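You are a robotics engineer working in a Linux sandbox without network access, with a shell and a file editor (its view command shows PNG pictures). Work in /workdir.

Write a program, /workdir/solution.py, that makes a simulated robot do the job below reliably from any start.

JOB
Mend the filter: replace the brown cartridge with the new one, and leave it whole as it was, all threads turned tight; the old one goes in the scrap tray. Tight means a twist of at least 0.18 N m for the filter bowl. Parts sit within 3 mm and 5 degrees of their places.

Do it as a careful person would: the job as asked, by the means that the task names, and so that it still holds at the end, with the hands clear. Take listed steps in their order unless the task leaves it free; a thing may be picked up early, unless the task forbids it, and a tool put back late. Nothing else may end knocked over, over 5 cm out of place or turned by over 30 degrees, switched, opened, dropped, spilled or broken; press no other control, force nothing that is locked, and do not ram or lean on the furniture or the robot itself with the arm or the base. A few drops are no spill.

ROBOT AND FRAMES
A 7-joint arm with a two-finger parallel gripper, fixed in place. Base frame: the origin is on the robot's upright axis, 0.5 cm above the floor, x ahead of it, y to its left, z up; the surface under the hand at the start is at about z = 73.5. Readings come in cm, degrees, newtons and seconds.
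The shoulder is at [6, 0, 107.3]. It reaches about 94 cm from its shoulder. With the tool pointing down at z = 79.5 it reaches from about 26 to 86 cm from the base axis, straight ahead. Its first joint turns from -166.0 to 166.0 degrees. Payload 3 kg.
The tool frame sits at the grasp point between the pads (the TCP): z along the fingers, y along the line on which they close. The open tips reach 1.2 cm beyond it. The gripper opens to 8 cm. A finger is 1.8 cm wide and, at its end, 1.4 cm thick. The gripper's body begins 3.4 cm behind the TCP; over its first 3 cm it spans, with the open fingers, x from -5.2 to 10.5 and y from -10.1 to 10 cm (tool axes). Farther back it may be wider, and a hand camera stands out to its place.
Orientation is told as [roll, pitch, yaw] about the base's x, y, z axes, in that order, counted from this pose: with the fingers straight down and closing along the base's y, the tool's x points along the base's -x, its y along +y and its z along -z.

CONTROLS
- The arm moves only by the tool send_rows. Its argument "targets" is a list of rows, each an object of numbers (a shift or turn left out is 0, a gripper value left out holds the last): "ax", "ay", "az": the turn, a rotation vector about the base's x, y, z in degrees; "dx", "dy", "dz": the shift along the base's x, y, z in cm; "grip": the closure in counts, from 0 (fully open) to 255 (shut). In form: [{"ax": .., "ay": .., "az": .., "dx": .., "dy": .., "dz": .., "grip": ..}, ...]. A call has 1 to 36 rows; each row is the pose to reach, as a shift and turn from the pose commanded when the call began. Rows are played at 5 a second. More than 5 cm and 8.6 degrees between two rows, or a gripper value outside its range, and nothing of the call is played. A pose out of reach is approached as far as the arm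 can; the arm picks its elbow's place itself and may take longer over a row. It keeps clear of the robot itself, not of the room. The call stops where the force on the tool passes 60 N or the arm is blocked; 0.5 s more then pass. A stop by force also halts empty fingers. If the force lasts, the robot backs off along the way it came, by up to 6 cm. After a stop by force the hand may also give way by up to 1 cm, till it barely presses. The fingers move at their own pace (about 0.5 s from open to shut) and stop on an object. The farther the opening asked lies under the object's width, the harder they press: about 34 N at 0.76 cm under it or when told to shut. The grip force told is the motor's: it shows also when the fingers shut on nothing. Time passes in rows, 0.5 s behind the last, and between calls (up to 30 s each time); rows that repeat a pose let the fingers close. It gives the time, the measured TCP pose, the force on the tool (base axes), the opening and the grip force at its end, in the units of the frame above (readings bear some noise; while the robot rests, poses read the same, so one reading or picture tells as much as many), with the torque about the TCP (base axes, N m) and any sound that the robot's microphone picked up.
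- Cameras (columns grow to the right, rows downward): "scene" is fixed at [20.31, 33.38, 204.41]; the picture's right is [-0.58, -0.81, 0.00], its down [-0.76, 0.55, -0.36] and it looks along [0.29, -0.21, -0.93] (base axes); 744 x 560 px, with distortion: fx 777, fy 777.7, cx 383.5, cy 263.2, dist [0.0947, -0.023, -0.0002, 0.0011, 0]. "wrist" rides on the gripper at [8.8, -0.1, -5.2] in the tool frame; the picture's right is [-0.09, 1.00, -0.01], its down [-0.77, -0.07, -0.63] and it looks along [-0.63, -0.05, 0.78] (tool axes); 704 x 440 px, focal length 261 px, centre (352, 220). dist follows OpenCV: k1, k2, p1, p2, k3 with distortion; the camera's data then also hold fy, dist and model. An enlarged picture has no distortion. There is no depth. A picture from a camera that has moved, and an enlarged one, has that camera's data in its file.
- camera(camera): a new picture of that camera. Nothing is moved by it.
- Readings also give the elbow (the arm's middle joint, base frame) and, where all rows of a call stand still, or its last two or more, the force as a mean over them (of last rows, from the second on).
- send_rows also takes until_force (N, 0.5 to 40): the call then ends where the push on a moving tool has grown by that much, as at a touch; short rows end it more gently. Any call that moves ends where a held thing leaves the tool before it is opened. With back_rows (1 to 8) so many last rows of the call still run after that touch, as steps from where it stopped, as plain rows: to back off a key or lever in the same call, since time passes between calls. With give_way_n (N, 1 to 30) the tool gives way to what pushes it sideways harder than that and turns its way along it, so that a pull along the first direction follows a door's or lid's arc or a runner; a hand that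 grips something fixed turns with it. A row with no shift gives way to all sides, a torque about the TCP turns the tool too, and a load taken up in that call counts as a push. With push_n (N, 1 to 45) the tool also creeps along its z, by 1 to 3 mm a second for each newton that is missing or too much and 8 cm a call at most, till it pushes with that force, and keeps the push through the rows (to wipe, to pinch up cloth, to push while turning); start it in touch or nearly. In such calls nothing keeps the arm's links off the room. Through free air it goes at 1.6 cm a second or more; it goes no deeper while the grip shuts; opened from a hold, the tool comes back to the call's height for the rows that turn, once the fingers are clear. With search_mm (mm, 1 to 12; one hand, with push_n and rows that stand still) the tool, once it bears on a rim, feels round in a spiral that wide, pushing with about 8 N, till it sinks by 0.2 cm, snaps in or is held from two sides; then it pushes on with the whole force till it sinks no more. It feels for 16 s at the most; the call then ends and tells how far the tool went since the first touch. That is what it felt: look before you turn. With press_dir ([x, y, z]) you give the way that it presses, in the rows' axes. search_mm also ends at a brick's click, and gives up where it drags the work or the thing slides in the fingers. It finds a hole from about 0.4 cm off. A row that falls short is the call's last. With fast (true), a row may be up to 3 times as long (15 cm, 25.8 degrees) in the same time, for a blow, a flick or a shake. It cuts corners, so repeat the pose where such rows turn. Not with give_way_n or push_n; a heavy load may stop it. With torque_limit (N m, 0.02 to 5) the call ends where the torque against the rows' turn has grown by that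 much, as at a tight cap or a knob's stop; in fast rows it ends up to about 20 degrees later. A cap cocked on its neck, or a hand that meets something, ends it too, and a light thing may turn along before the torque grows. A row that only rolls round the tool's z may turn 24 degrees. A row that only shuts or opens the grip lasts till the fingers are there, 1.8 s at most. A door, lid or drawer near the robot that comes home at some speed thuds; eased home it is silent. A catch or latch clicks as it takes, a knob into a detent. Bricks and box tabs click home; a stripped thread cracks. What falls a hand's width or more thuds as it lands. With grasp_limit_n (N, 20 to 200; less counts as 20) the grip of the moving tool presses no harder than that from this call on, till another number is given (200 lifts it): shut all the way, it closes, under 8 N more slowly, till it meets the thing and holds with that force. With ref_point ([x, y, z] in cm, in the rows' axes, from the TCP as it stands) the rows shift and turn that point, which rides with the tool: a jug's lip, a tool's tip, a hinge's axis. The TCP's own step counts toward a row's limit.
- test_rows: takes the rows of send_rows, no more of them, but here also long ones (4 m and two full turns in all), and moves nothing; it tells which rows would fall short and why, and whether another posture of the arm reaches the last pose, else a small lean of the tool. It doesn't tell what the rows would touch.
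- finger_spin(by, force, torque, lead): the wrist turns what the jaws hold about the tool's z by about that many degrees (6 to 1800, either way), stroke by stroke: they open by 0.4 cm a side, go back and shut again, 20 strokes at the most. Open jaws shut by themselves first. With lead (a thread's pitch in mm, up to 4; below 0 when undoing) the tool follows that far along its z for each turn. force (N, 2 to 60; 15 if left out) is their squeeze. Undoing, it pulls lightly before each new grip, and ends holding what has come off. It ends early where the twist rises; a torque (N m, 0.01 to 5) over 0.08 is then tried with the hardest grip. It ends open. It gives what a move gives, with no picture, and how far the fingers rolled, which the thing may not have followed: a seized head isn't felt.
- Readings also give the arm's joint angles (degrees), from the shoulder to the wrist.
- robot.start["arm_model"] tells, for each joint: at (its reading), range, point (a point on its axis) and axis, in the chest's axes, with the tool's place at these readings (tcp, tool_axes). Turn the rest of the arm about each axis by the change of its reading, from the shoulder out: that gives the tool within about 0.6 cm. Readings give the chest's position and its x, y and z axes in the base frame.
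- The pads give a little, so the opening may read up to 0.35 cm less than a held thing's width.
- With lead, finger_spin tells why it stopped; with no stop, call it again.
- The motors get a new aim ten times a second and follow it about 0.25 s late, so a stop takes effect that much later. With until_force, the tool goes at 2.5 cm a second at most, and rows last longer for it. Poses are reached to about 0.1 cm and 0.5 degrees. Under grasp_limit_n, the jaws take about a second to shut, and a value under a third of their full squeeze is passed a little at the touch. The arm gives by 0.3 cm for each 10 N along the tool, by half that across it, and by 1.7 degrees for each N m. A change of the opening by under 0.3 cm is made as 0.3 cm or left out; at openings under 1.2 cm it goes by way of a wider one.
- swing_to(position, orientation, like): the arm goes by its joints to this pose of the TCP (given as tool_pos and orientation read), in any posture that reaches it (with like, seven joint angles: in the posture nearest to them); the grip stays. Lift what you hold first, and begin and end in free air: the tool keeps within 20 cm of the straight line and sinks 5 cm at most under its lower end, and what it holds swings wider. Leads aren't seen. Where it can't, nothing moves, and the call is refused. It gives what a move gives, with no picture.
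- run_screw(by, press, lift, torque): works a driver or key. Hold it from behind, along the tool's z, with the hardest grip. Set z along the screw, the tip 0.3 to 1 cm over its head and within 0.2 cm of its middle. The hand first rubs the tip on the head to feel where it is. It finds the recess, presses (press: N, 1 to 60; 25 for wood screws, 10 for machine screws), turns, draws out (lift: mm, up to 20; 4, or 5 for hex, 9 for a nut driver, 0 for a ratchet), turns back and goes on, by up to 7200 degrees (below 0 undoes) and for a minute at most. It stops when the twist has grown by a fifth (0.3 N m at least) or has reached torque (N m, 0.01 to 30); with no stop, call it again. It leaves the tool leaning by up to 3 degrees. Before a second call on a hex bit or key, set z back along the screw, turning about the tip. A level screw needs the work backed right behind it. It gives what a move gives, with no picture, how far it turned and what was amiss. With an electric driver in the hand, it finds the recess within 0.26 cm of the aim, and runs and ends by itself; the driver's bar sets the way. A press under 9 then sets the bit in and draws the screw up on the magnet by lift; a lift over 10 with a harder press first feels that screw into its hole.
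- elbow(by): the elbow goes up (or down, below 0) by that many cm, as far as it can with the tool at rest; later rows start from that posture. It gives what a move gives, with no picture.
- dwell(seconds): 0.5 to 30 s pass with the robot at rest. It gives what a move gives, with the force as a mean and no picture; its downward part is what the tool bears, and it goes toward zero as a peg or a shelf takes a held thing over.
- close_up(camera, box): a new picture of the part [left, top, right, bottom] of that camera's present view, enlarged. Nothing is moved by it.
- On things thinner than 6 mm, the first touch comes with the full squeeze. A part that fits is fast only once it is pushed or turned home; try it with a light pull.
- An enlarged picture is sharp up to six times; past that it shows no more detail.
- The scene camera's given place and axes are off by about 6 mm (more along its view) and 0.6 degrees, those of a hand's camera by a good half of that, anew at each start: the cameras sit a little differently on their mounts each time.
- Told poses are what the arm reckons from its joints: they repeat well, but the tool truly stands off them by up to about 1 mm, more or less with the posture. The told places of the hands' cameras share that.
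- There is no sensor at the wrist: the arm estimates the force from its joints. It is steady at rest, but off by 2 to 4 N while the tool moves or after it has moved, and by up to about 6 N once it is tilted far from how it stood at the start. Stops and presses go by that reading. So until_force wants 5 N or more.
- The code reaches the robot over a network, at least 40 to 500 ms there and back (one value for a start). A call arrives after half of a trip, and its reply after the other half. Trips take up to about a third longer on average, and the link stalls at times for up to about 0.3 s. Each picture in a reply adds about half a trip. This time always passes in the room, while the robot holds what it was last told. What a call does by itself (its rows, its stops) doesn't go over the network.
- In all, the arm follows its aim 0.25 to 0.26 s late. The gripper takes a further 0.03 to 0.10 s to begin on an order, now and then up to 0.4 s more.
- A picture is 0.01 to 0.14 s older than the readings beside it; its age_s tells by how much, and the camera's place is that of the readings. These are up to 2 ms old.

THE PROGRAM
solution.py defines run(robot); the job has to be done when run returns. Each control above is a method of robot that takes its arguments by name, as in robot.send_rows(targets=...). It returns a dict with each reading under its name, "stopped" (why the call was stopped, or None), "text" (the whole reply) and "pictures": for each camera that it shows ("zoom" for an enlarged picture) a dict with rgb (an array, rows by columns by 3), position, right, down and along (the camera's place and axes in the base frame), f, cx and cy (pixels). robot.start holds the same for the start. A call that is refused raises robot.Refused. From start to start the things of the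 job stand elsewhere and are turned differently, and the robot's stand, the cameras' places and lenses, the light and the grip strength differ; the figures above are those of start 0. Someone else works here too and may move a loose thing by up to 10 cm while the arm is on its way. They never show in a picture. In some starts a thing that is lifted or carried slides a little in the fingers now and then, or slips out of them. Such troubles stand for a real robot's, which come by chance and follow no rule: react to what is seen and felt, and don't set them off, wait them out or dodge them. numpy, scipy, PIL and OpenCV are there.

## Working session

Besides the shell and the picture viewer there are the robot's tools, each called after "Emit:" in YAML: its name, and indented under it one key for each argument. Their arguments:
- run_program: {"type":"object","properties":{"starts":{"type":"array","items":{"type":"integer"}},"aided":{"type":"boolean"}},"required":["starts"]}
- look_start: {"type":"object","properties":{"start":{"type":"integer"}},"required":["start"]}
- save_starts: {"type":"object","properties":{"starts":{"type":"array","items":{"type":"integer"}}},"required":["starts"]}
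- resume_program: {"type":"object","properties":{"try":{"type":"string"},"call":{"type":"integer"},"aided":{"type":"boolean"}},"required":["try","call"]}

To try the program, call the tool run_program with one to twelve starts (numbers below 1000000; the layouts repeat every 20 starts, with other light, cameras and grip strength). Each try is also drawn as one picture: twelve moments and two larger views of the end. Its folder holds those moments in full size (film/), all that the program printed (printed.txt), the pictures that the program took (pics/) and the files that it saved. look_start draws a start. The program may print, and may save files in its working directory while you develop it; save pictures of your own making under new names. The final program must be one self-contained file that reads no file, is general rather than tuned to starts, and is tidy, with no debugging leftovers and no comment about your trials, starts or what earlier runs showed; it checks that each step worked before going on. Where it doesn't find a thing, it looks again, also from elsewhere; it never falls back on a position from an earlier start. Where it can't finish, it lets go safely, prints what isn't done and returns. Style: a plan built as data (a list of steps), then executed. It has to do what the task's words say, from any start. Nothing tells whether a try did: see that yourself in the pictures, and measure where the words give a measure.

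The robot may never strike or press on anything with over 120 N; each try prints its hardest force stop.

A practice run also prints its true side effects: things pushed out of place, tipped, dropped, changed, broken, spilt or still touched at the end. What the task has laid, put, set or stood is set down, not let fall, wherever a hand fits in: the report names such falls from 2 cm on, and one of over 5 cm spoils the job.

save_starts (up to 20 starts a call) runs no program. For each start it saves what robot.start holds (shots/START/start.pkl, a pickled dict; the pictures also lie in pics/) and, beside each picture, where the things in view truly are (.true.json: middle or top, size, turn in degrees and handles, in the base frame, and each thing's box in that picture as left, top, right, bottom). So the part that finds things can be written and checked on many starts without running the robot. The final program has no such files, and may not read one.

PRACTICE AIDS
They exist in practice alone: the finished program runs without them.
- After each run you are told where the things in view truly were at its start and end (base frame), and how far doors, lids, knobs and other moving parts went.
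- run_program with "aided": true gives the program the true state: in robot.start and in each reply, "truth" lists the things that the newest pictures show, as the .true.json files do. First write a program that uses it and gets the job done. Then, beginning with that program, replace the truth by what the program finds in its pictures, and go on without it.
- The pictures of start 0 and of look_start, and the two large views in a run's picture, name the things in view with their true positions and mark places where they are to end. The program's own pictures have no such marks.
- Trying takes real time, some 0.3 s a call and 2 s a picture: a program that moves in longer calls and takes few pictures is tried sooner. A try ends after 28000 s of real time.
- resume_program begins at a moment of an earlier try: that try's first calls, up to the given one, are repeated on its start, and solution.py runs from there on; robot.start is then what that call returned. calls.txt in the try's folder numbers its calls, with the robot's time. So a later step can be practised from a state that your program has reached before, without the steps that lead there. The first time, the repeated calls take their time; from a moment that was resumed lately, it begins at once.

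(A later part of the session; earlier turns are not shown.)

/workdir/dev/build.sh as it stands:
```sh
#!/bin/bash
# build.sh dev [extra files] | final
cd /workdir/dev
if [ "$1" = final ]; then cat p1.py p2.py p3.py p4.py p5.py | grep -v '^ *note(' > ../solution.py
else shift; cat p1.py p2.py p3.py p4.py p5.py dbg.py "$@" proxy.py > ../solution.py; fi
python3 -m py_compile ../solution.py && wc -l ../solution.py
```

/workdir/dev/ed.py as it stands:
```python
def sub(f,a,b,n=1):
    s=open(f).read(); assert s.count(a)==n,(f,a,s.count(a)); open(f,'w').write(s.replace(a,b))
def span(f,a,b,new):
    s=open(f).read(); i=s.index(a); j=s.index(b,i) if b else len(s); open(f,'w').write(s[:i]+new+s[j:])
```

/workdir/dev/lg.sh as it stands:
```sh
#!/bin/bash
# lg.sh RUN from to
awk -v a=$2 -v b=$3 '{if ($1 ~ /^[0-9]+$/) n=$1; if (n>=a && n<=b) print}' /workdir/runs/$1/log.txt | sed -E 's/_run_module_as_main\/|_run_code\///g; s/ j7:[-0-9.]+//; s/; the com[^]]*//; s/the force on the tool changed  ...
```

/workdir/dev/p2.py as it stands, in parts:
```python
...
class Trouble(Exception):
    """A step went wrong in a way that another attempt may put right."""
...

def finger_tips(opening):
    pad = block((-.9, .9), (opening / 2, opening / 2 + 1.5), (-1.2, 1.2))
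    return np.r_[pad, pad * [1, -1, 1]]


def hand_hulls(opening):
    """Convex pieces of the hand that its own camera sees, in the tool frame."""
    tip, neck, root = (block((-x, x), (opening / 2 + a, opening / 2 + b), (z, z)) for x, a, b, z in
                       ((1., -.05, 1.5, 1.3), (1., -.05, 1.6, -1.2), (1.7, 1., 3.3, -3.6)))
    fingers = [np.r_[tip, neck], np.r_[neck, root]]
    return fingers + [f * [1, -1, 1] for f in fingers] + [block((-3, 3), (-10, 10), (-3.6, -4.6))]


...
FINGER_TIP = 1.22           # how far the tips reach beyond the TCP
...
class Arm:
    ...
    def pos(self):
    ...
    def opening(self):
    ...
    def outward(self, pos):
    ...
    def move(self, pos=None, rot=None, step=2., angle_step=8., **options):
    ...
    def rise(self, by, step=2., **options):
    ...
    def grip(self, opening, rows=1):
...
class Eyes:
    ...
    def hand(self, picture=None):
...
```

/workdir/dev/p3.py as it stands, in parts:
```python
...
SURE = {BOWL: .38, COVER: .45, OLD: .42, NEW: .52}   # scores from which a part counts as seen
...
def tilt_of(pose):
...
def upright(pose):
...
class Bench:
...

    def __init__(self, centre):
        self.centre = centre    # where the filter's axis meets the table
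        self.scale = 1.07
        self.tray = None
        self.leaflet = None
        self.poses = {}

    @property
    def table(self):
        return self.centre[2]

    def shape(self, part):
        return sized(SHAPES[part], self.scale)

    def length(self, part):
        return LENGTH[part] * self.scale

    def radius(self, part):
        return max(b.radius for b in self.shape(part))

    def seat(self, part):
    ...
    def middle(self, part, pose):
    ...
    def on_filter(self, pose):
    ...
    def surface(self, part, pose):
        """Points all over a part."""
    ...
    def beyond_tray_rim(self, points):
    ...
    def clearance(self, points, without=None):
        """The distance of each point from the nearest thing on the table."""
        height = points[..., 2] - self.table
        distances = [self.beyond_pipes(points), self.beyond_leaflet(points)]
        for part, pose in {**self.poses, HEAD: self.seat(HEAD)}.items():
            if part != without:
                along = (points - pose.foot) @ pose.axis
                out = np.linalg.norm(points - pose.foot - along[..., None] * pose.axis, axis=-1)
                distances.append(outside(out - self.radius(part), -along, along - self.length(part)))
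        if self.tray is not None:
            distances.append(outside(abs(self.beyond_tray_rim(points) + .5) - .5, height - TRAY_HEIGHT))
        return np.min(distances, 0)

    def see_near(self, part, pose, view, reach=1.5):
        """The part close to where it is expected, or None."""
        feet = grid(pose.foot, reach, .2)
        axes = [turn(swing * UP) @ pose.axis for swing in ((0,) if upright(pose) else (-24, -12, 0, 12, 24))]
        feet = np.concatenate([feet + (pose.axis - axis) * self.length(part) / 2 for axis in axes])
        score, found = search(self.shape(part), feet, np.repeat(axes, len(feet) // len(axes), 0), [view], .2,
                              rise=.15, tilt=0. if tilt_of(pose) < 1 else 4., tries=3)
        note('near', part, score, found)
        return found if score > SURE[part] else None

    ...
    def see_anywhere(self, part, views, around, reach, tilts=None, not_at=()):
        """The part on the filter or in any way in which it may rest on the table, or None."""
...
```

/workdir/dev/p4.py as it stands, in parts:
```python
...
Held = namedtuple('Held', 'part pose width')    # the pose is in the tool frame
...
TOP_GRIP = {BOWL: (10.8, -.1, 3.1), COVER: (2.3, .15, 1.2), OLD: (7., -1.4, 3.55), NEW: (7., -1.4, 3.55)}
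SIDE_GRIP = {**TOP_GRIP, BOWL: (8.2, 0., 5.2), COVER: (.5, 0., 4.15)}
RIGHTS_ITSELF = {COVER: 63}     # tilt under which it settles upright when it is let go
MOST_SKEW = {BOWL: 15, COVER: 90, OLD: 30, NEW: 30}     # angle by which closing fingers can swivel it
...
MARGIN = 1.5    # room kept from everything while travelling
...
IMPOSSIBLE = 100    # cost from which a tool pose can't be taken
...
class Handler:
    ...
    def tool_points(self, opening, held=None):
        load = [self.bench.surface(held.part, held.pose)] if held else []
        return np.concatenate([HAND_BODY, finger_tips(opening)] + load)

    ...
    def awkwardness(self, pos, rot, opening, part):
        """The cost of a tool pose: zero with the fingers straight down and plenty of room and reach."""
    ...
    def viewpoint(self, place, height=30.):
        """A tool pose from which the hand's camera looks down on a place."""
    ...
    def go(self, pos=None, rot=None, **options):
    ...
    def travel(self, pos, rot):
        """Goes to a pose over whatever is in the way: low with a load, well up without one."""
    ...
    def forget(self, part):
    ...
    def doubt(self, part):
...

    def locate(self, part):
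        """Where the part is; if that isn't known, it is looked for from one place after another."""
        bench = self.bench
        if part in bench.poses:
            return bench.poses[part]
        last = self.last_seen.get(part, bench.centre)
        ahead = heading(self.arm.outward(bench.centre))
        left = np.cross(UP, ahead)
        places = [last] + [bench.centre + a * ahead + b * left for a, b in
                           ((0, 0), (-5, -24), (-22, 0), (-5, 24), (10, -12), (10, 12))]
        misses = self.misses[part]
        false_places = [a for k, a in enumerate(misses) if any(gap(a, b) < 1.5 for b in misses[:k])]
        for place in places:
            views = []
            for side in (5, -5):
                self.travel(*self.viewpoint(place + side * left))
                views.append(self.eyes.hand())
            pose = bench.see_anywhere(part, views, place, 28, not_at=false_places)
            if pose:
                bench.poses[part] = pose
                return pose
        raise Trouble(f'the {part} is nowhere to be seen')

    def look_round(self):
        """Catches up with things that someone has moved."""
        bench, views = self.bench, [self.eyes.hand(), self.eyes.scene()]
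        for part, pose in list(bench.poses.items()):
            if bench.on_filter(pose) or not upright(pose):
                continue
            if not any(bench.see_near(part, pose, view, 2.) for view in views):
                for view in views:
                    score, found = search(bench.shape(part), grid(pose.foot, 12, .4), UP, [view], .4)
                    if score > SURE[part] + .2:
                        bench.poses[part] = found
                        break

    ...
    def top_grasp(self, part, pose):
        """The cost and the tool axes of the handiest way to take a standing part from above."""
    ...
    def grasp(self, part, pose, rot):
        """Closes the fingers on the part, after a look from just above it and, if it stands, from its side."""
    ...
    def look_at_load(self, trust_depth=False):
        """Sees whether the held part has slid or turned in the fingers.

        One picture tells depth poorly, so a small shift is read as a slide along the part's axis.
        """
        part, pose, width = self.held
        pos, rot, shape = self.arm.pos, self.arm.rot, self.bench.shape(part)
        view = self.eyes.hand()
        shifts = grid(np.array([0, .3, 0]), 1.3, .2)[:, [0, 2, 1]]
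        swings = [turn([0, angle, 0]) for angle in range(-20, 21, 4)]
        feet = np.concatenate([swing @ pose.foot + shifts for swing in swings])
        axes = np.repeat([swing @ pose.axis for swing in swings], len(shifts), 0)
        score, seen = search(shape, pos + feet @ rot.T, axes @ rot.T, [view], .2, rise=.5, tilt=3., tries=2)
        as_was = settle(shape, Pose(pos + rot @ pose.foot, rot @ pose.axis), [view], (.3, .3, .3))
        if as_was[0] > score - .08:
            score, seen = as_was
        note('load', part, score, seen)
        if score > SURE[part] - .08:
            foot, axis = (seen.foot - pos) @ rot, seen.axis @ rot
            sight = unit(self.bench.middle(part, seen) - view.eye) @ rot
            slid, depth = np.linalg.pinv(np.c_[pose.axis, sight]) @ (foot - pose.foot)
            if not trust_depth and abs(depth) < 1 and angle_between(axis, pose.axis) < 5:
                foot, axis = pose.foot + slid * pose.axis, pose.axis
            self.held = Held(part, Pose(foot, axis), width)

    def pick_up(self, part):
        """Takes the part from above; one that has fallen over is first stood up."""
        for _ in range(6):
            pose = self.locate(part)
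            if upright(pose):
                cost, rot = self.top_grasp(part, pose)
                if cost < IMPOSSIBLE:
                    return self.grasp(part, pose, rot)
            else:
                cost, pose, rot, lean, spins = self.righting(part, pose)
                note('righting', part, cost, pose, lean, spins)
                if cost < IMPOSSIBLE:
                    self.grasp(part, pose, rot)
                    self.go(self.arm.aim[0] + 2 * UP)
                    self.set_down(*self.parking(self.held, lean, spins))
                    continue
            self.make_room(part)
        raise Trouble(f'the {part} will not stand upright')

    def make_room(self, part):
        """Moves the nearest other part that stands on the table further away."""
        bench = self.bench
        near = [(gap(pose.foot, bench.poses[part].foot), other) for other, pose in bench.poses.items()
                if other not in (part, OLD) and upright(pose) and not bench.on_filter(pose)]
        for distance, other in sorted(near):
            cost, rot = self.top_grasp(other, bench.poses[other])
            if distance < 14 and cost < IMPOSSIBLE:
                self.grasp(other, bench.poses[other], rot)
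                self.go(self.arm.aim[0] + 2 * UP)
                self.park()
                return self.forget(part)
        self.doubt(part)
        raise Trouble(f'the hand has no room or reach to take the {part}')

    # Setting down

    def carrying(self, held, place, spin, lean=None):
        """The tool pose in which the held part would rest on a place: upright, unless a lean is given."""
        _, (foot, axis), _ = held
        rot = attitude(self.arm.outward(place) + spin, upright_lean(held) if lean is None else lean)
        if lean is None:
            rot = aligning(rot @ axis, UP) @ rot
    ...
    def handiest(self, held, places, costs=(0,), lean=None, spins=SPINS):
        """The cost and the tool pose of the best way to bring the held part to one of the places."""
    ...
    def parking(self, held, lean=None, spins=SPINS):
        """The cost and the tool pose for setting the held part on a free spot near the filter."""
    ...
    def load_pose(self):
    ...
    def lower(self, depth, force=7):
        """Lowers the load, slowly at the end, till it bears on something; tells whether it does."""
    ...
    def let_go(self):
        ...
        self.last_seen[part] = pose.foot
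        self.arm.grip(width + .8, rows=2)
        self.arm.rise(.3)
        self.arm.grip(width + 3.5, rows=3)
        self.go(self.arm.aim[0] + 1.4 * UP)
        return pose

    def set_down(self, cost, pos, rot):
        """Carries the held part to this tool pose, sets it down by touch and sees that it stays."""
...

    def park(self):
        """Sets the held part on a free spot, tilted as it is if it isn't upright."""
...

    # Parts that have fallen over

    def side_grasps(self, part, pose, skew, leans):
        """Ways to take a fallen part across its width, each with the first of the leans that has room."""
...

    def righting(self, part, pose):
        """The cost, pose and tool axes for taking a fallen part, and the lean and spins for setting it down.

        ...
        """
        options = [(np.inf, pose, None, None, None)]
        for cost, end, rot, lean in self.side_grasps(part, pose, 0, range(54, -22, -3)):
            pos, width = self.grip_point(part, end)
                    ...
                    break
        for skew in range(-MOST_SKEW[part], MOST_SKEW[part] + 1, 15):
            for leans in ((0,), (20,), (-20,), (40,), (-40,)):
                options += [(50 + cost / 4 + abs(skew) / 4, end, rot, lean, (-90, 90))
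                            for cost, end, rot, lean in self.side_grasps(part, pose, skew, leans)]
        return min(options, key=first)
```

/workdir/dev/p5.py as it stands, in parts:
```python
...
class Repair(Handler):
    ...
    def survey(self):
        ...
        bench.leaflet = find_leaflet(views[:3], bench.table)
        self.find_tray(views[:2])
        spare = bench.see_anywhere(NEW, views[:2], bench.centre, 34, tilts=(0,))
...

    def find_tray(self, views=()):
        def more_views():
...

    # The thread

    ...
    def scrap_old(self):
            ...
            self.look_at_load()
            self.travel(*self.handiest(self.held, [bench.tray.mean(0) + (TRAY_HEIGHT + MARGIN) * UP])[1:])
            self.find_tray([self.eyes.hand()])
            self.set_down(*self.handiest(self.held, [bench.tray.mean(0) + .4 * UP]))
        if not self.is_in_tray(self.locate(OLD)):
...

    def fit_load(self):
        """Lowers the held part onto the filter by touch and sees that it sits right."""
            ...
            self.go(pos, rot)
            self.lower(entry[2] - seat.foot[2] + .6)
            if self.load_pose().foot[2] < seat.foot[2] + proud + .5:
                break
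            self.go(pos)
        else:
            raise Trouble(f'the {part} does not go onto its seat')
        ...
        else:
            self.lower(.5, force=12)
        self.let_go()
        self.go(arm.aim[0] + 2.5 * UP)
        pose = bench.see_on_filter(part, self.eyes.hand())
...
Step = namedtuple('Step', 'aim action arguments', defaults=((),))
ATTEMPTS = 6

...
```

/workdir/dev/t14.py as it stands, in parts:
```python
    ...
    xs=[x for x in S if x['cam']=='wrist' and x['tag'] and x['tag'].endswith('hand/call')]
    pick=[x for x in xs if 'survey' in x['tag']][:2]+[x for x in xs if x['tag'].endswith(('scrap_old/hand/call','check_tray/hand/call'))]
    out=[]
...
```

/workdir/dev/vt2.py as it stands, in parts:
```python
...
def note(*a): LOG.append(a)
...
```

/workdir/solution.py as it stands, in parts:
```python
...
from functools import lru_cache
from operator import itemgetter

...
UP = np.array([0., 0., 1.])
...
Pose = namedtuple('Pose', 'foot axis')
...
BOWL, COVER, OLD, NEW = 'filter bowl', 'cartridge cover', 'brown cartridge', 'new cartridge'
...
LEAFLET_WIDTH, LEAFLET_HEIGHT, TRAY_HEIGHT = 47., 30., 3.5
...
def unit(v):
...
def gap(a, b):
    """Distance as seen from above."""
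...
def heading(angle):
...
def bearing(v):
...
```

```bash
cd /workdir/dev && cat > /tmp/e.py <<'E'
from ed import *
sub('p1.py','9 < min(box[1]) < 17 and 13 < max(box[1]) < 22','10 < min(box[1]) < 15.5 and 13.5 < max(box[1]) < 20')
span('p2.py','def finger_tips(opening):','def hand_hulls','''def finger_sweep(opening):
    """Points on the way of the finger tips as they close from this opening."""
    across = np.linspace(-1, 1, 17) * (opening / 2 + 1.5)
    return np.array([(x, y, z) for x in (-.9, .9) for y in across for z in (-1.2, 1.2)])


''')
sub('p4.py','finger_tips(opening)','finger_sweep(opening)')
sub('p3.py','abs(self.beyond_tray_rim(points) + .5) - .5, height - TRAY_HEIGHT))','abs(self.beyond_tray_rim(points) + .25) - .9, height - TRAY_HEIGHT - .5))')
sub('p3.py','''    def see_near(self''','''    def see_tray(self, view):
        """Notes where the tray stands; tells whether the view shows it."""
        tray = find_tray(view, self.table)
        if tray is not None:
            self.tray = tray
        return tray is not None

    def see_near(self''')
span('p4.py','    def locate(self, part):','    def look_round','''    def lookouts(self, likeliest):
        """Goes over one place after another and yields each with two views of it."""
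        centre = self.bench.centre
        ahead = heading(self.arm.outward(centre))
        left = np.cross(UP, ahead)
        around = (0, 0), (-5, -24), (-22, 0), (-5, 24), (10, -12), (10, 12)
        for place in [likeliest] + [centre + a * ahead + b * left for a, b in around]:
            views = []
            for side in (5, -5):
                self.travel(*self.viewpoint(place + side * left))
                views.append(self.eyes.hand())
            yield place, views

    def locate(self, part):
        """Where the part is; if that isn't known, it is looked for."""
        bench, misses = self.bench, self.misses[part]
        if part in bench.poses:
            return bench.poses[part]
        false_places = [a for k, a in enumerate(misses) if any(gap(a, b) < 1.5 for b in misses[:k])]
        for place, views in self.lookouts(self.last_seen.get(part, bench.centre)):
            bench.see_tray(views[0])
            pose = bench.see_anywhere(part, views, place, 28, not_at=false_places)
            if pose:
                bench.poses[part] = pose
                return pose
        misses.clear()
        raise Trouble(f'the {part} is nowhere to be seen')

    def locate_tray(self, views):
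        """Finds the tray in these views, or else from elsewhere."""
        bench = self.bench
        more = (view for _, pair in self.lookouts(bench.centre) for view in pair)
        if not any(map(bench.see_tray, chain(views, more))):
            raise Trouble('the scrap tray is nowhere to be seen')

''')
sub('p1.py','from operator import','from itertools import chain\nfrom operator import')
span('p5.py','    def find_tray(self, views=()):','    # The thread','')
sub('p5.py','self.find_tray(','self.locate_tray(',3)
sub('p4.py','''        part, pose, width = self.held
        pos, rot, shape''','''        if not upright(self.load_pose()):
            return
        part, pose, width = self.held
        pos, rot, shape''')
sub('p4.py','''                foot, axis = pose.foot + slid * pose.axis, pose.axis
            self.held = Held(part, Pose(foot, axis), width)
''','''                self.held = Held(part, Pose(pose.foot + slid * pose.axis, pose.axis), width)
            elif score > SURE[part] + .04:
                self.held = Held(part, Pose(foot, axis), width)
''')
sub('p4.py',"SIDE_GRIP = {**TOP_GRIP, BOWL: (8.2, 0., 5.2), COVER: (.5, 0., 4.15)}","SIDE_GRIP = {BOWL: (8.2, 0., 5.2), COVER: (.5, 0., 4.15), OLD: (3.5, 0., 3.55), NEW: (7., -1.4, 3.55)}")
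span('p4.py','    def pick_up(self, part):','    # Setting down','''    def pick_up(self, part):
        """Takes the part from above; one that has fallen over is first stood up, unless it is scrap."""
        for _ in range(8):
            pose = self.locate(part)
            if upright(pose):
                cost, rot = self.top_grasp(part, pose)
            elif part == OLD:
                cost, pose, rot, _ = self.fallen_grasp(part, pose)
            else:
                cost, pose, rot, lean, spins = self.righting(part, pose)
            note('pick', part, cost, pose)
            if cost >= IMPOSSIBLE:
                self.make_room(part)
                continue
            self.grasp(part, pose, rot)
            if upright(pose) or part == OLD:
                return
            self.go(self.arm.aim[0] + 2 * UP)
            self.set_down(*self.parking(self.held, lean, spins))
        raise Trouble(f'the {part} can not be picked up')

    def make_room(self, part):
        """Moves a part that stands next to this one further away, or else rolls this one into the open."""
        bench, pose = self.bench, self.bench.poses[part]
        near = [(gap(place.foot, bench.middle(part, pose)), other) for other, place in bench.poses.items()
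                if other not in (part, OLD) and upright(place) and not bench.on_filter(place)]
        for distance, other in sorted(near):
            cost, rot = self.top_grasp(other, bench.poses[other])
            if distance < 12 and cost < IMPOSSIBLE:
                self.grasp(other, bench.poses[other], rot)
                self.go(self.arm.aim[0] + 2 * UP)
                self.park()
                return self.forget(part)
        if abs(tilt_of(pose) - 90) < 15 and self.roll_clear(part, pose):
            return self.forget(part)
        self.doubt(part)
        raise Trouble(f'the hand has no room or reach to take the {part}')

    def roll_clear(self, part, pose):
        """Rolls a lying part under the shut finger tips to where it has more room; tells whether they got at it."""
        arm, bench = self.arm, self.bench
        above = bench.middle(part, pose) + (bench.radius(part) + FINGER_TIP) * UP
        cost, rot = min(((self.awkwardness(above, rot, 0, part), rot)
                         for rot in map(attitude, bearing(pose.axis) + np.arange(0, 360, 90))), key=first)
        if cost >= IMPOSSIBLE:
            return False
        across = unit(np.cross(UP, pose.axis))
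        way = max(across, -across, key=lambda w: bench.clearance(bench.surface(part, pose) + 4 * w, part).min())
        arm.grip(0)
        self.travel(above + 1.5 * UP, rot)
        for rolled in np.arange(5) * .8:
            self.go(above + 1.5 * UP + rolled * way)
            if self.lower(2.3, force=6):
                arm.rise(-.15)
                arm.move(arm.aim[0] + 1.6 * way, step=.3, until_force=12)
            self.go(arm.aim[0] + UP, step=.5)
        return True

''')
span('p4.py','    def park(self):','    # Parts that have fallen over','''    def kept_lean(self):
        """The hand's lean, if the load is to be set down as it lies; None if it is to stand."""
        return None if upright(self.load_pose()) else -np.degrees(np.arcsin(self.arm.rot[2, 0]))

    def park(self):
        self.look_at_load()
        self.look_round()
        self.set_down(*self.parking(self.held, self.kept_lean()))

''')
sub('p4.py','''    def righting(self''','''    def fallen_grasp(self, part, pose):
        """The cost, pose, tool axes and lean of the handiest way to take a fallen part as it lies."""
        options = [(cost + abs(skew), *grasp) for skew in range(-MOST_SKEW[part], MOST_SKEW[part] + 1, 15)
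                   for lean in (0, 20, -20, 40, -40) for cost, *grasp in self.side_grasps(part, pose, skew, [lean])]
        return min(options, key=first, default=(np.inf, pose, None, None))

    def righting(self''')
span('p4.py',"        options = [(np.inf, pose, None, None, None)]","        for cost, end, rot, lean in self.side_grasps(part, pose, 0","""        cost, *grasp = self.fallen_grasp(part, pose)
        options = [(50 + cost / 4, *grasp, (-90, 90))]
""")
span('p4.py',"        for skew in range(-MOST_SKEW[part], MOST_SKEW[part] + 1, 15):\n","        return min(options, key=first)\n","")
sub('p5.py','''            self.travel(*self.handiest(self.held, [bench.tray.mean(0) + (TRAY_HEIGHT + MARGIN) * UP])[1:])
''','''            lean = self.kept_lean()
            self.travel(*self.handiest(self.held, [bench.tray.mean(0) + (TRAY_HEIGHT + 2) * UP], lean=lean)[1:])
''')
sub('p5.py','[bench.tray.mean(0) + .4 * UP]))','[bench.tray.mean(0) + .4 * UP], lean=lean))')
sub('p5.py','''            self.lower(entry[2] - seat.foot[2] + .6)
            if self.load_pose().foot[2] < seat.foot[2] + proud + .5:
''','''            self.lower(entry[2] - seat.foot[2] + .6)
            if part != BOWL:
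                self.press_home(seat.foot[2])
            if self.load_pose().foot[2] < seat.foot[2] + proud + .5:
''')
sub('p5.py','''        else:
            self.lower(.5, force=12)
''','')
sub('p5.py','''    def fit_load(self):''','''    def press_home(self, height):
        """Presses the load into its push fit, and harder if its foot is not yet down at this height."""
        unloaded = self.arm.push
        for _ in range(12):
            self.go(self.arm.aim[0] - .17 * UP)
            note('press', self.arm.push - unloaded, self.load_pose().foot[2] - height)
            if self.arm.push - unloaded > (14 if self.load_pose().foot[2] < height + .15 else 28):
                break

    def fit_load(self):''')
sub('p2.py','''    @property
    def twist(self):''','''    @property
    def push(self):
        return self.reading['ft_force'][2]

    @property
    def twist(self):''')
sub('p4.py','''        self.arm.grip(width + .8, rows=2)
        self.arm.rise(.3)
''','''        self.arm.rise(max(0., self.arm.pos[2] - self.arm.aim[0][2] - .15))
        self.arm.grip(width + .8, rows=2)
        self.arm.rise(.3)
''')
sub('p5.py','ATTEMPTS = 6','ATTEMPTS = 8')
E
PYTHONPATH=. python3 /tmp/e.py && ./build.sh dev
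```

```text
1581 ../solution.py
```

Emit:
run_program:
  starts: [41,42,49,50,51,52,53,54,55,56]
  aided: true

```text
start 41: the program ran to its end; ended at 750 s after 482 calls; force stops 0; side effects: none; picture: runs/026_start41/film.png
truly, at the start (base frame, cm): new cartridge middle [49.5, -44.3, 78.1], turned -69.0 degrees; cartridge cover middle [58.4, -24.1, 86.2], turned -104.0 degrees; filter bowl middle [58.4, -24.1, 84.2], turned -104.0 degrees; brown cartridge middle [58.4, -24.1, 82.1], turned -104.0 degrees; scrap tray top [61.7, 0.4, 74.8], turned -117.0 degrees; scrap tray middle [61.7, 0.4, 76.2], turned -117.0 degrees
truly, at the end (base frame, cm): new cartridge middle [58.4, -24.2, 82.1], turned -64.0 degrees; cartridge cover middle [58.4, -24.1, 86.2], turned -100.0 degrees; filter bowl middle [58.4, -24.1, 84.2], turned -55.0 degrees; brown cartridge middle [63.8, 3.4, 76.6], turned 79.0 degrees; scrap tray top [63.3, 3.3, 74.8], turned -117.0 degrees; scrap tray middle [63.3, 3.3, 76.2], turned -117.0 degrees
Trying to put the brown cartridge in the scrap tray: the brown cartridge slipped out of the fingers.
Trying to put the new cartridge in: the new cartridge does not go onto its seat.
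The filter is mended.

start 42: the program ran to its end; ended at 442 s after 260 calls; force stops 0; side effects: none; picture: runs/026_start42/film.png
truly, at the start (base frame, cm): new cartridge middle [67.5, 19.5, 78.2], turned -11.0 degrees; cartridge cover middle [60.3, 43.8, 85.8], turned -50.0 degrees; filter bowl middle [60.3, 43.8, 83.9], turned -50.0 degrees; brown cartridge middle [60.3, 43.8, 81.9], turned -50.0 degrees; scrap tray top [43.0, 61.1, 75.1], turned -59.0 degrees
truly, at the end (base frame, cm): new cartridge middle [60.4, 43.8, 81.9], turned 40.0 degrees; cartridge cover middle [60.4, 43.9, 85.8], turned -46.0 degrees; filter bowl middle [60.3, 43.8, 83.9], turned -111.0 degrees; brown cartridge middle [43.0, 61.2, 78.6], turned -49.0 degrees; scrap tray top [43.0, 61.1, 75.1], turned -59.0 degrees; scrap tray middle [43.0, 61.1, 76.5], turned -59.0 degrees; leaflet middle [77.5, 59.2, 87.0], turned -51.0 degrees
The filter is mended.

start 49: the program ran to its end; ended at 460 s after 253 calls; force stops 0; side effects: none; picture: runs/026_start49/film.png
truly, at the start (base frame, cm): new cartridge middle [59.8, 27.1, 77.5], turned 118.0 degrees; cartridge cover middle [53.2, 42.0, 85.6], turned -46.0 degrees; filter bowl middle [53.2, 42.0, 83.5], turned -46.0 degrees; brown cartridge middle [53.2, 42.0, 81.5], turned -46.0 degrees; scrap tray top [35.9, 57.3, 74.2], turned -41.0 degrees
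truly, at the end (base frame, cm): new cartridge middle [53.3, 42.0, 81.5], turned 118.0 degrees; cartridge cover middle [53.3, 42.0, 85.6], turned -46.0 degrees; filter bowl middle [53.2, 42.0, 83.5], turned 17.0 degrees; brown cartridge middle [36.0, 57.5, 77.9], turned 9.0 degrees; scrap tray top [35.9, 57.3, 74.2], turned -41.0 degrees; scrap tray middle [35.9, 57.3, 75.6], turned -41.0 degrees
The filter is mended.

start 50: the program ran to its end; ended at 470 s after 285 calls; force stops 0; side effects: none; picture: runs/026_start50/film.png
truly, at the start (base frame, cm): new cartridge middle [47.3, -48.2, 78.0], turned 79.0 degrees; cartridge cover middle [55.5, -30.3, 85.6], turned -101.0 degrees; filter bowl middle [55.5, -30.3, 83.6], turned -101.0 degrees; brown cartridge middle [55.5, -30.3, 81.7], turned -101.0 degrees; scrap tray top [61.0, -4.5, 74.9], turned -106.0 degrees; scrap tray middle [61.0, -4.5, 76.4], turned -106.0 degrees
truly, at the end (base frame, cm): new cartridge middle [55.4, -30.4, 81.7], turned 97.0 degrees; cartridge cover middle [55.5, -30.4, 85.6], turned -107.0 degrees; filter bowl middle [55.5, -30.3, 83.6], turned -100.0 degrees; brown cartridge middle [61.4, -4.1, 76.7], turned 86.0 degrees; scrap tray top [61.2, -4.1, 74.9], turned -105.0 degrees; scrap tray middle [61.2, -4.1, 76.4], turned -105.0 degrees
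Trying to put the brown cartridge in the scrap tray: the brown cartridge slipped out of the fingers.
The filter is mended.

start 51: the program ran to its end; ended at 452 s after 255 calls; force stops 0; side effects: none; picture: runs/026_start51/film.png
truly, at the start (base frame, cm): new cartridge middle [77.0, 25.4, 77.6], turned 123.0 degrees; cartridge cover middle [64.6, 37.2, 86.3], turned -45.0 degrees; filter bowl middle [64.6, 37.2, 84.0], turned -45.0 degrees; brown cartridge middle [64.6, 37.2, 81.8], turned -45.0 degrees; scrap tray top [45.2, 54.4, 74.0], turned -41.0 degrees; scrap tray middle [45.2, 54.4, 75.3], turned -41.0 degrees
truly, at the end (base frame, cm): new cartridge middle [64.6, 37.2, 81.8], turned 107.0 degrees; cartridge cover middle [64.6, 37.2, 86.3], turned -44.0 degrees; filter bowl middle [64.6, 37.2, 84.0], turned -5.0 degrees; brown cartridge middle [45.3, 54.5, 78.0], turned -23.0 degrees; scrap tray top [45.3, 54.4, 74.0], turned -41.0 degrees; scrap tray middle [45.3, 54.4, 75.3], turned -41.0 degrees; leaflet middle [74.5, 60.7, 86.0], turned -37.0 degrees
The filter is mended.

start 52: the program ran to its end; ended at 386 s after 245 calls; force stops 0; side effects: none; picture: runs/026_start52/film.png
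truly, at the start (base frame, cm): new cartridge middle [69.9, 39.2, 77.2], turned -1.0 degrees; cartridge cover middle [54.7, 54.2, 85.7], turned -42.0 degrees; filter bowl middle [54.7, 54.2, 83.5], turned -42.0 degrees; brown cartridge middle [54.7, 54.2, 81.4], turned -42.0 degrees; scrap tray top [36.3, 71.2, 73.8], turned -48.0 degrees
truly, at the end (base frame, cm): new cartridge middle [54.7, 54.2, 81.4], turned 30.0 degrees; cartridge cover middle [54.7, 54.2, 85.7], turned -43.0 degrees; filter bowl middle [54.7, 54.2, 83.5], turned -95.0 degrees; brown cartridge middle [36.4, 71.2, 77.6], turned -43.0 degrees; scrap tray top [36.3, 71.2, 73.8], turned -48.0 degrees; scrap tray middle [36.3, 71.2, 75.1], turned -48.0 degrees
The filter is mended.

start 53: the program ran to its end; ended at 419 s after 259 calls; force stops 0; side effects: none; picture: runs/026_start53/film.png
truly, at the start (base frame, cm): new cartridge middle [53.9, -40.4, 78.0], turned 35.0 degrees; cartridge cover middle [63.8, -12.6, 86.3], turned -87.0 degrees; filter bowl middle [63.8, -12.6, 84.2], turned -87.0 degrees; brown cartridge middle [63.8, -12.6, 82.1], turned -87.0 degrees; scrap tray top [63.3, 9.6, 74.6], turned -74.0 degrees
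truly, at the end (base frame, cm): new cartridge middle [63.8, -12.6, 82.1], turned 93.0 degrees; cartridge cover middle [63.8, -12.6, 86.3], turned -87.0 degrees; filter bowl middle [63.8, -12.6, 84.2], turned -107.0 degrees; brown cartridge middle [63.5, 9.7, 78.4], turned -35.0 degrees; scrap tray top [63.3, 9.6, 74.6], turned -74.0 degrees; scrap tray middle [63.3, 9.6, 75.9], turned -74.0 degrees
Trying to put the bowl back on: the filter bowl slipped out of the fingers.
The filter is mended.

start 54: the program ran to its end; ended at 439 s after 259 calls; force stops 0; side effects: none; picture: runs/026_start54/film.png
truly, at the start (base frame, cm): new cartridge middle [64.7, 14.8, 76.6], turned -9.0 degrees; cartridge cover middle [72.1, 28.0, 84.3], turned -53.0 degrees; filter bowl middle [72.1, 28.0, 82.3], turned -53.0 degrees; brown cartridge middle [72.1, 28.0, 80.3], turned -53.0 degrees; scrap tray top [56.6, 47.1, 73.5], turned -69.0 degrees
truly, at the end (base frame, cm): new cartridge middle [72.1, 27.9, 80.3], turned 35.0 degrees; cartridge cover middle [72.1, 28.0, 84.3], turned -54.0 degrees; filter bowl middle [72.1, 28.0, 82.3], turned -53.0 degrees; brown cartridge middle [56.8, 47.3, 77.0], turned -44.0 degrees; scrap tray top [56.6, 47.1, 73.5], turned -69.0 degrees; scrap tray middle [56.6, 47.1, 74.9], turned -69.0 degrees; leaflet middle [95.4, 31.9, 86.7], turned -44.0 degrees
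The filter is mended.

start 55: the program ran to its end; ended at 511 s after 252 calls; force stops 0; side effects: none; picture: runs/026_start55/film.png
truly, at the start (base frame, cm): new cartridge middle [76.1, 41.3, 77.1], turned 136.0 degrees; cartridge cover middle [70.9, 34.0, 85.4], turned -49.0 degrees; filter bowl middle [70.9, 34.0, 83.3], turned -49.0 degrees; brown cartridge middle [70.9, 34.0, 81.1], turned -49.0 degrees; scrap tray top [53.1, 51.1, 73.7], turned -50.0 degrees; scrap tray middle [53.1, 51.1, 75.1], turned -50.0 degrees
truly, at the end (base frame, cm): new cartridge middle [70.8, 34.0, 81.1], turned 128.0 degrees; cartridge cover middle [70.9, 34.0, 85.4], turned -53.0 degrees; filter bowl middle [70.9, 34.0, 83.3], turned 4.0 degrees; brown cartridge middle [53.3, 51.3, 77.5], turned -29.0 degrees; scrap tray top [53.1, 51.1, 73.7], turned -50.0 degrees; scrap tray middle [53.1, 51.1, 75.1], turned -50.0 degrees
The filter is mended.

start 56: the program ran to its end; ended at 439 s after 274 calls; force stops 0; side effects: none; picture: runs/026_start56/film.png
truly, at the start (base frame, cm): new cartridge middle [63.1, 32.5, 77.4], turned 30.0 degrees; cartridge cover middle [53.3, 49.9, 85.4], turned -31.0 degrees; filter bowl middle [53.3, 49.9, 83.4], turned -31.0 degrees; brown cartridge middle [53.3, 49.9, 81.3], turned -31.0 degrees; scrap tray top [32.3, 61.3, 74.1], turned -46.0 degrees; scrap tray middle [32.3, 61.3, 75.4], turned -46.0 degrees
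truly, at the end (base frame, cm): new cartridge middle [53.3, 50.0, 81.3], turned 17.0 degrees; cartridge cover middle [53.4, 50.1, 85.4], turned -55.0 degrees; filter bowl middle [53.3, 49.9, 83.4], turned -16.0 degrees; brown cartridge middle [32.2, 61.2, 77.8], turned 10.0 degrees; scrap tray top [32.3, 61.3, 74.1], turned -46.0 degrees; scrap tray middle [32.3, 61.3, 75.4], turned -46.0 degrees; leaflet middle [69.8, 58.9, 87.1], turned -32.0 degrees
The filter is mended.
```

```bash
cd /workdir && for d in runs/026_*; do echo -n "${d#runs/026_start}: "; grep "^# press\|let_go/grip  grasp=30 n=2" $d/log.txt | sed -E 's/^# press ([-0-9]+)[.0-9]* ([-0-9.]+).*/\1@\2/; s/^[0-9]+ .*let_go.*/|/' | tr '\n' ' ' | cut -c1-400; echo; done; n=$(grep -m1 "scrap_old/lift_off" runs/026_start41/log.txt | cut -d' ' -f1); dev/lg.sh 026_start41 $n $((n+150)) | sed 's/scrap_old\///; s/ Tz[-0-9.]*//' | grep "O\[\|T\[\|^# pick" | cut -c1-200 | head -50
```

```text
41: | | | 3@2.69 6@2.68 10@2.69 13@2.69 16@2.71 19@2.71 23@2.7 25@2.71 29@2.68 1@2.61 5@2.62 7@2.64 10@2.63 14@2.63 16@2.62 20@2.63 22@2.58 26@2.56 26@2.52 29@2.48 1@0.97 6@0.96 10@0.97 14@0.97 16@0.91 19@0.91 24@0.91 28@0.9 2@2.08 6@2.05 10@2.05 12@2.04 16@2.01 18@2.01 23@2.0 27@1.99 29@1.97 | 1@0.04 5@0.04 10@0.03 15@0.03 | 2@0.09 5@0.09 9@0.09 12@0.09 16@0.08 | | 

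42: | | | 2@0.03 4@0.02 6@0.02 9@0.01 11@0.01 14@0.01 | 2@-0.01 3@-0.01 7@-0.01 10@-0.02 12@-0.02 16@-0.02 | | 

49: | | | 2@0.05 4@0.05 8@0.05 13@0.05 13@0.04 17@0.04 | 4@0.13 6@0.13 10@0.13 14@0.13 15@0.12 | | 

50: | | | 3@0.03 6@0.03 11@0.03 14@0.03 | 3@-0.06 5@-0.06 9@-0.06 14@-0.06 | | 

51: | | | 3@0.16 5@0.16 8@0.16 12@0.16 14@0.16 17@0.16 20@0.15 22@0.14 | 3@-0.05 5@-0.05 8@-0.05 10@-0.05 12@-0.05 16@-0.05 | | 

52: | | | 3@-0.03 4@-0.03 7@-0.03 10@-0.03 12@-0.03 17@-0.03 | 2@-0.2 3@-0.2 7@-0.2 11@-0.2 12@-0.2 16@-0.2 | | 

53: | | | 3@0.07 5@0.07 11@0.07 14@0.05 | 3@0.0 5@0.0 8@0.0 12@0.0 14@0.02 | | 

54: | | | 2@0.02 4@0.02 7@0.02 11@0.02 12@0.02 16@0.01 | 3@0.06 4@0.05 8@0.06 11@0.05 13@0.05 16@0.05 | | 

55: | | | 3@0.05 5@0.05 8@0.07 11@0.07 11@0.07 14@0.06 | 2@0.11 4@0.11 6@0.11 9@0.11 11@0.11 15@0.11 | | 

56: | | | 2@0.04 5@0.04 9@0.04 11@0.04 14@0.04 | 3@0.03 4@0.02 9@0.03 11@0.02 14@0.03 | | 

123 lift_off/rise  until=20 grasp=30 n=3 t200.8 [58.29,-24.15,87.22] [0.0,0.3,-34.8] F[-0.8,-0.7,-1.0] w3.84 g29.7 | O[58.3,-24.2,84.9] t0 y-104
125 travel  n=13 t203.4 [61.64,-11.11,86.57] [0.0,0.7,-16.0] F[-0.4,-1.3,-0.5] w1.44 g0.0 ['stopped in row 7: the held thing left the tool] | O[59.0,-11.2,76.3] t90 y-125 T[61.7,0.5,76.2] t0 y-117
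126 travel/check/wait dwell secon=2 t206.0 [61.63,-11.13,86.57] [-0.1,0.7,-16.0] F[-0.8,-1.0,-0.7] w0.0 g38.5 | O[59.3,-10.7,76.3] t90 y-125
# pick O inf P([62.38, -12.82, 76.66] t92.1 b144) err [0.04,0.08,0.22] tt90
136 make_room/roll_clear/lower  until=6 n=14 t224.7 [59.37,-10.58,79.31] [0.0,0.0,54.1] F[-0.5,-0.3,1.1] w0.0 g28.7 ['stopped in row 14: touch; the co'] | O[59.2,-10.9,76.2] t90 y-125
138 pick_up/make_room/roll_clear  until=12 n=6 t227.4 [60.28,-9.28,79.4] [0.0,0.1,54.1] F[-1.9,1.4,7.1] w0.0 g28.8 | O[59.6,-10.3,76.3] t90 y55
139 pick_up/make_room/roll_clear  n=2 t228.4 [60.27,-9.35,80.13] [0.0,0.0,54.1] F[-1.1,-0.8,0.4] w0.0 g28.5 | O[59.7,-10.2,76.3] t90 y55
141 make_room/roll_clear/lower  until=6 n=14 t232.7 [59.82,-10.03,79.34] [0.0,0.0,54.1] F[-1.5,-0.6,4.6] w0.0 g28.4 ['stopped in row 14: touch; the co'] | O[59.8,-10.1,76.2] t90 y55
143 pick_up/make_room/roll_clear  until=12 n=6 t235.3 [60.77,-8.71,79.4] [0.0,0.1,54.1] F[-1.1,0.4,7.6] w0.0 g28.4 | O[60.2,-9.4,76.2] t90 y55 T[62.1,1.0,76.2] t0 y-117
144 pick_up/make_room/roll_clear  n=2 t236.4 [60.77,-8.75,80.16] [0.0,0.0,54.1] F[0.0,-0.6,0.2] w0.0 g29.2 | O[60.3,-9.3,76.2] t90 y56 T[62.1,1.1,76.2] t0 y-117
148 pick_up/make_room/roll_clear  until=12 n=6 t243.2 [61.27,-7.96,79.39] [0.0,0.0,54.2] F[-1.7,1.4,6.2] w0.0 g28.3 | O[60.8,-8.6,76.2] t90 y57 T[62.5,1.8,76.2] t0 y-117
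153 pick_up/make_room/roll_clear  until=12 n=6 t251.2 [61.8,-7.36,79.36] [0.0,0.0,54.2] F[-1.3,0.1,3.7] w0.0 g28.7 | O[61.4,-8.0,76.2] t90 y58 T[62.9,2.5,76.2] t0 y-117
154 pick_up/make_room/roll_clear  n=2 t252.3 [61.67,-7.42,80.14] [0.1,0.0,54.1] F[0.1,-1.1,-1.2] w0.0 g28.9 | O[61.4,-7.9,76.2] t90 y58
158 pick_up/make_room/roll_clear  until=12 n=6 t259.2 [62.16,-6.69,79.4] [0.0,0.0,54.2] F[-2.9,1.7,7.1] w0.0 g28.3 | O[61.9,-7.2,76.2] t90 y59 T[63.2,3.2,76.2] t0 y-117
159 pick_up/make_room/roll_clear  n=2 t260.2 [62.15,-6.77,80.11] [0.1,0.0,54.1] F[0.2,-0.1,-0.2] w0.0 g28.4 | O[61.9,-7.2,76.3] t90 y59
# pick O inf P([65.05, -9.14, 76.55] t91.3 b147) err [-0.02,0.06,0.17] tt90
167 make_room/roll_clear/lower  until=6 n=14 t277.7 [61.87,-7.11,79.35] [0.0,-0.1,57.6] F[-0.6,-1.2,-0.2] w0.0 g28.9 ['stopped in row 13: touch; the co'] | O[61.9,-7.2,76.2] t90 y59
169 pick_up/make_room/roll_clear  until=12 n=6 t280.3 [61.02,-8.55,79.38] [0.0,-0.2,57.6] F[-1.1,-0.5,3.6] w0.0 g28.5 | O[61.5,-7.9,76.2] t90 y60
170 pick_up/make_room/roll_clear  n=2 t281.4 [60.97,-8.43,80.25] [0.0,-0.1,57.6] F[-0.7,-0.2,-0.6] w0.0 g28.7 | O[61.6,-7.7,76.3] t90 y60
172 make_room/roll_clear/lower  until=6 n=14 t285.6 [61.46,-7.87,79.32] [0.1,-0.1,57.6] F[-1.5,-0.7,0.5] w0.0 g28.6 ['stopped in row 14: touch; the co'] | O[61.4,-8.0,76.2] t90 y59
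174 pick_up/make_room/roll_clear  until=12 n=6 t288.3 [60.66,-9.23,79.42] [0.0,-0.2,57.6] F[0.0,-1.2,6.0] w0.0 g28.4 | O[61.0,-8.7,76.3] t90 y59
175 pick_up/make_room/roll_clear  n=2 t289.4 [60.62,-9.25,80.14] [0.0,-0.1,57.6] F[-0.5,-0.2,-0.8] w0.0 g28.7 | O[60.9,-8.7,76.3] t90 y59
177 make_room/roll_clear/lower  until=6 n=14 t293.4 [61.08,-8.5,79.34] [0.1,-0.1,57.6] F[-0.5,-0.6,0.2] w0.0 g28.8 ['stopped in row 13: touch; the co'] | O[60.9,-8.8,76.2] t90 y59
179 pick_up/make_room/roll_clear  until=12 n=6 t296.1 [60.26,-9.92,79.39] [0.0,-0.2,57.6] F[-0.9,-1.4,5.9] w0.0 g28.9 | O[60.4,-9.5,76.2] t90 y59
180 pick_up/make_room/roll_clear  n=2 t297.1 [60.19,-9.89,80.16] [0.0,-0.1,57.6] F[-2.1,-0.1,-0.2] w0.0 g28.7 | O[60.2,-9.8,76.3] t90 y59
182 make_room/roll_clear/lower  until=6 n=14 t301.3 [60.6,-9.16,79.33] [0.1,-0.1,57.6] F[-1.9,-1.3,1.3] w0.0 g28.4 ['stopped in row 14: touch; the co'] | O[60.3,-9.6,76.2] t90 y59
184 pick_up/make_room/roll_clear  until=12 n=6 t304.0 [59.81,-10.53,79.42] [0.0,-0.2,57.7] F[-1.9,-0.4,5.3] w0.0 g28.3 | O[59.9,-10.3,76.3] t90 y60
185 pick_up/make_room/roll_clear  n=2 t305.0 [59.73,-10.54,80.15] [0.1,-0.1,57.6] F[-0.3,-0.3,-0.1] w0.0 g29.0 | O[59.3,-11.4,76.3] t90 y-120
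186 pick_up/make_room/roll_clear  n=1 t305.9 [60.22,-9.85,81.06] [0.1,-0.1,57.6] F[0.0,0.0,0.4] w0.0 g28.6 | O[60.9,-8.5,76.3] t90 y60
187 make_room/roll_clear/lower  until=6 n=14 t309.3 [60.23,-9.9,78.8] [0.0,-0.1,57.6] F[0.1,0.1,0.8] w0.0 g28.4 | O[61.3,-7.9,76.2] t90 y60
# pick O inf P([64.55, -9.63, 76.58] t91.5 b149) err [0.01,0.16,0.28] tt90
198 pick_up/make_room/roll_clear  until=12 n=6 t330.2 [60.56,-9.21,79.39] [0.0,0.0,59.7] F[-0.9,-1.5,6.9] w0.0 g28.6 | O[60.9,-8.6,76.2] t90 y60
199 pick_up/make_room/roll_clear  n=2 t331.3 [60.51,-9.12,80.2] [0.0,0.1,59.7] F[-0.3,-1.0,-0.4] w0.0 g28.4 | O[61.3,-7.8,76.3] t90 y60
200 pick_up/make_room/roll_clear  n=1 t332.1 [60.91,-8.35,81.12] [0.0,0.1,59.7] F[0.2,-0.4,-0.4] w0.0 g28.9 | O[61.5,-7.5,76.3] t90 y60
201 make_room/roll_clear/lower  until=6 n=14 t335.3 [60.92,-8.37,79.31] [0.0,0.1,59.7] F[0.0,-0.4,0.1] w0.0 g28.9 ['stopped in row 13: touch; the co'] | O[61.3,-7.8,76.2] t90 y60
203 pick_up/make_room/roll_clear  until=12 n=6 t337.9 [60.08,-9.84,79.28] [0.0,0.1,59.7] F[-0.6,-0.1,1.4] w0.0 g28.4 | O[60.9,-8.5,76.2] t90 y60
204 pick_up/make_room/roll_clear  n=2 t339.0 [60.09,-9.82,80.18] [0.0,0.1,59.7] F[0.0,-0.6,-1.8] w0.0 g28.7 | O[60.8,-8.6,76.2] t90 y60
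208 pick_up/make_room/roll_clear  until=12 n=6 t345.7 [59.72,-10.59,79.31] [0.0,0.1,59.7] F[-0.1,-0.9,1.8] w0.0 g28.6 | O[60.4,-9.4,76.2] t90 y60
209 pick_up/make_room/roll_clear  n=2 t346.7 [59.69,-10.57,80.14] [0.0,0.1,59.7] F[-0.3,-0.4,-0.1] w0.0 g28.3 | O[60.5,-9.1,76.3] t90 y60
211 make_room/roll_clear/lower  until=6 n=14 t351.0 [60.18,-9.88,79.32] [0.0,0.1,59.7] F[0.0,-1.2,-0.2] w0.0 g29.1 ['stopped in row 14: touch; the co'] | O[60.3,-9.5,76.2] t90 y60
213 pick_up/make_room/roll_clear  until=12 n=6 t353.7 [59.36,-11.28,79.39] [-0.1,0.0,59.8] F[-0.8,-0.8,5.8] w0.0 g28.4 | O[59.9,-10.2,76.2] t90 y60
214 pick_up/make_room/roll_clear  n=2 t354.8 [59.36,-11.27,80.13] [0.0,0.1,59.7] F[0.5,-0.8,-0.8] w0.0 g28.4 | O[59.0,-11.8,76.3] t90 y-119
217 make_room/roll_clear/rise  n=1 t359.6 [59.76,-10.46,79.32] [-0.1,0.1,59.7] F[-1.3,-0.1,5.3] w0.0 g28.6 | O[59.0,-11.8,76.2] t90 y-117
218 pick_up/make_room/roll_clear  until=12 n=6 t361.4 [58.87,-11.75,79.67] [-0.5,0.2,59.9] F[-3.3,3.6,13.3] w0.0 g28.5 | O[58.5,-12.5,76.5] t93 y-118
219 pick_up/make_room/roll_clear  n=2 t362.5 [58.89,-11.84,80.08] [-0.1,0.1,59.8] F[-0.2,-0.7,0.0] w0.0 g28.8 | O[61.1,-7.8,76.3] t90 y63
220 locate/lookouts/travel  n=17 t366.5 [47.33,-2.36,104.43] [-0.2,0.1,-3.1] F[0.3,-1.7,0.7] w0.0 g28.4 | O[61.6,-6.7,76.2] t90 y63 T[63.3,3.3,76.2] t0 y-117
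# pick O inf P([64.86, -8.39, 76.55] t91.3 b151) err [-0.05,0.07,0.27] tt90
229 pick_up/make_room/roll_clear  until=12 n=6 t382.2 [60.76,-8.07,79.41] [-0.2,-0.3,62.2] F[1.3,-1.7,4.4] w0.0 g28.5 | O[61.3,-7.4,76.3] t90 y63
230 pick_up/make_room/roll_clear  n=2 t383.3 [60.73,-8.07,80.19] [-0.2,-0.2,62.1] F[1.1,-1.6,-0.6] w0.0 g28.8 | O[61.2,-7.5,76.3] t90 y63
232 make_room/roll_clear/lower  until=6 n=14 t387.4 [61.14,-7.36,79.34] [-0.2,-0.2,62.1] F[0.8,-0.4,0.9] w0.0 g29.0 ['stopped in row 13: touch; the co'] | O[61.2,-7.6,76.2] t90 y63
```

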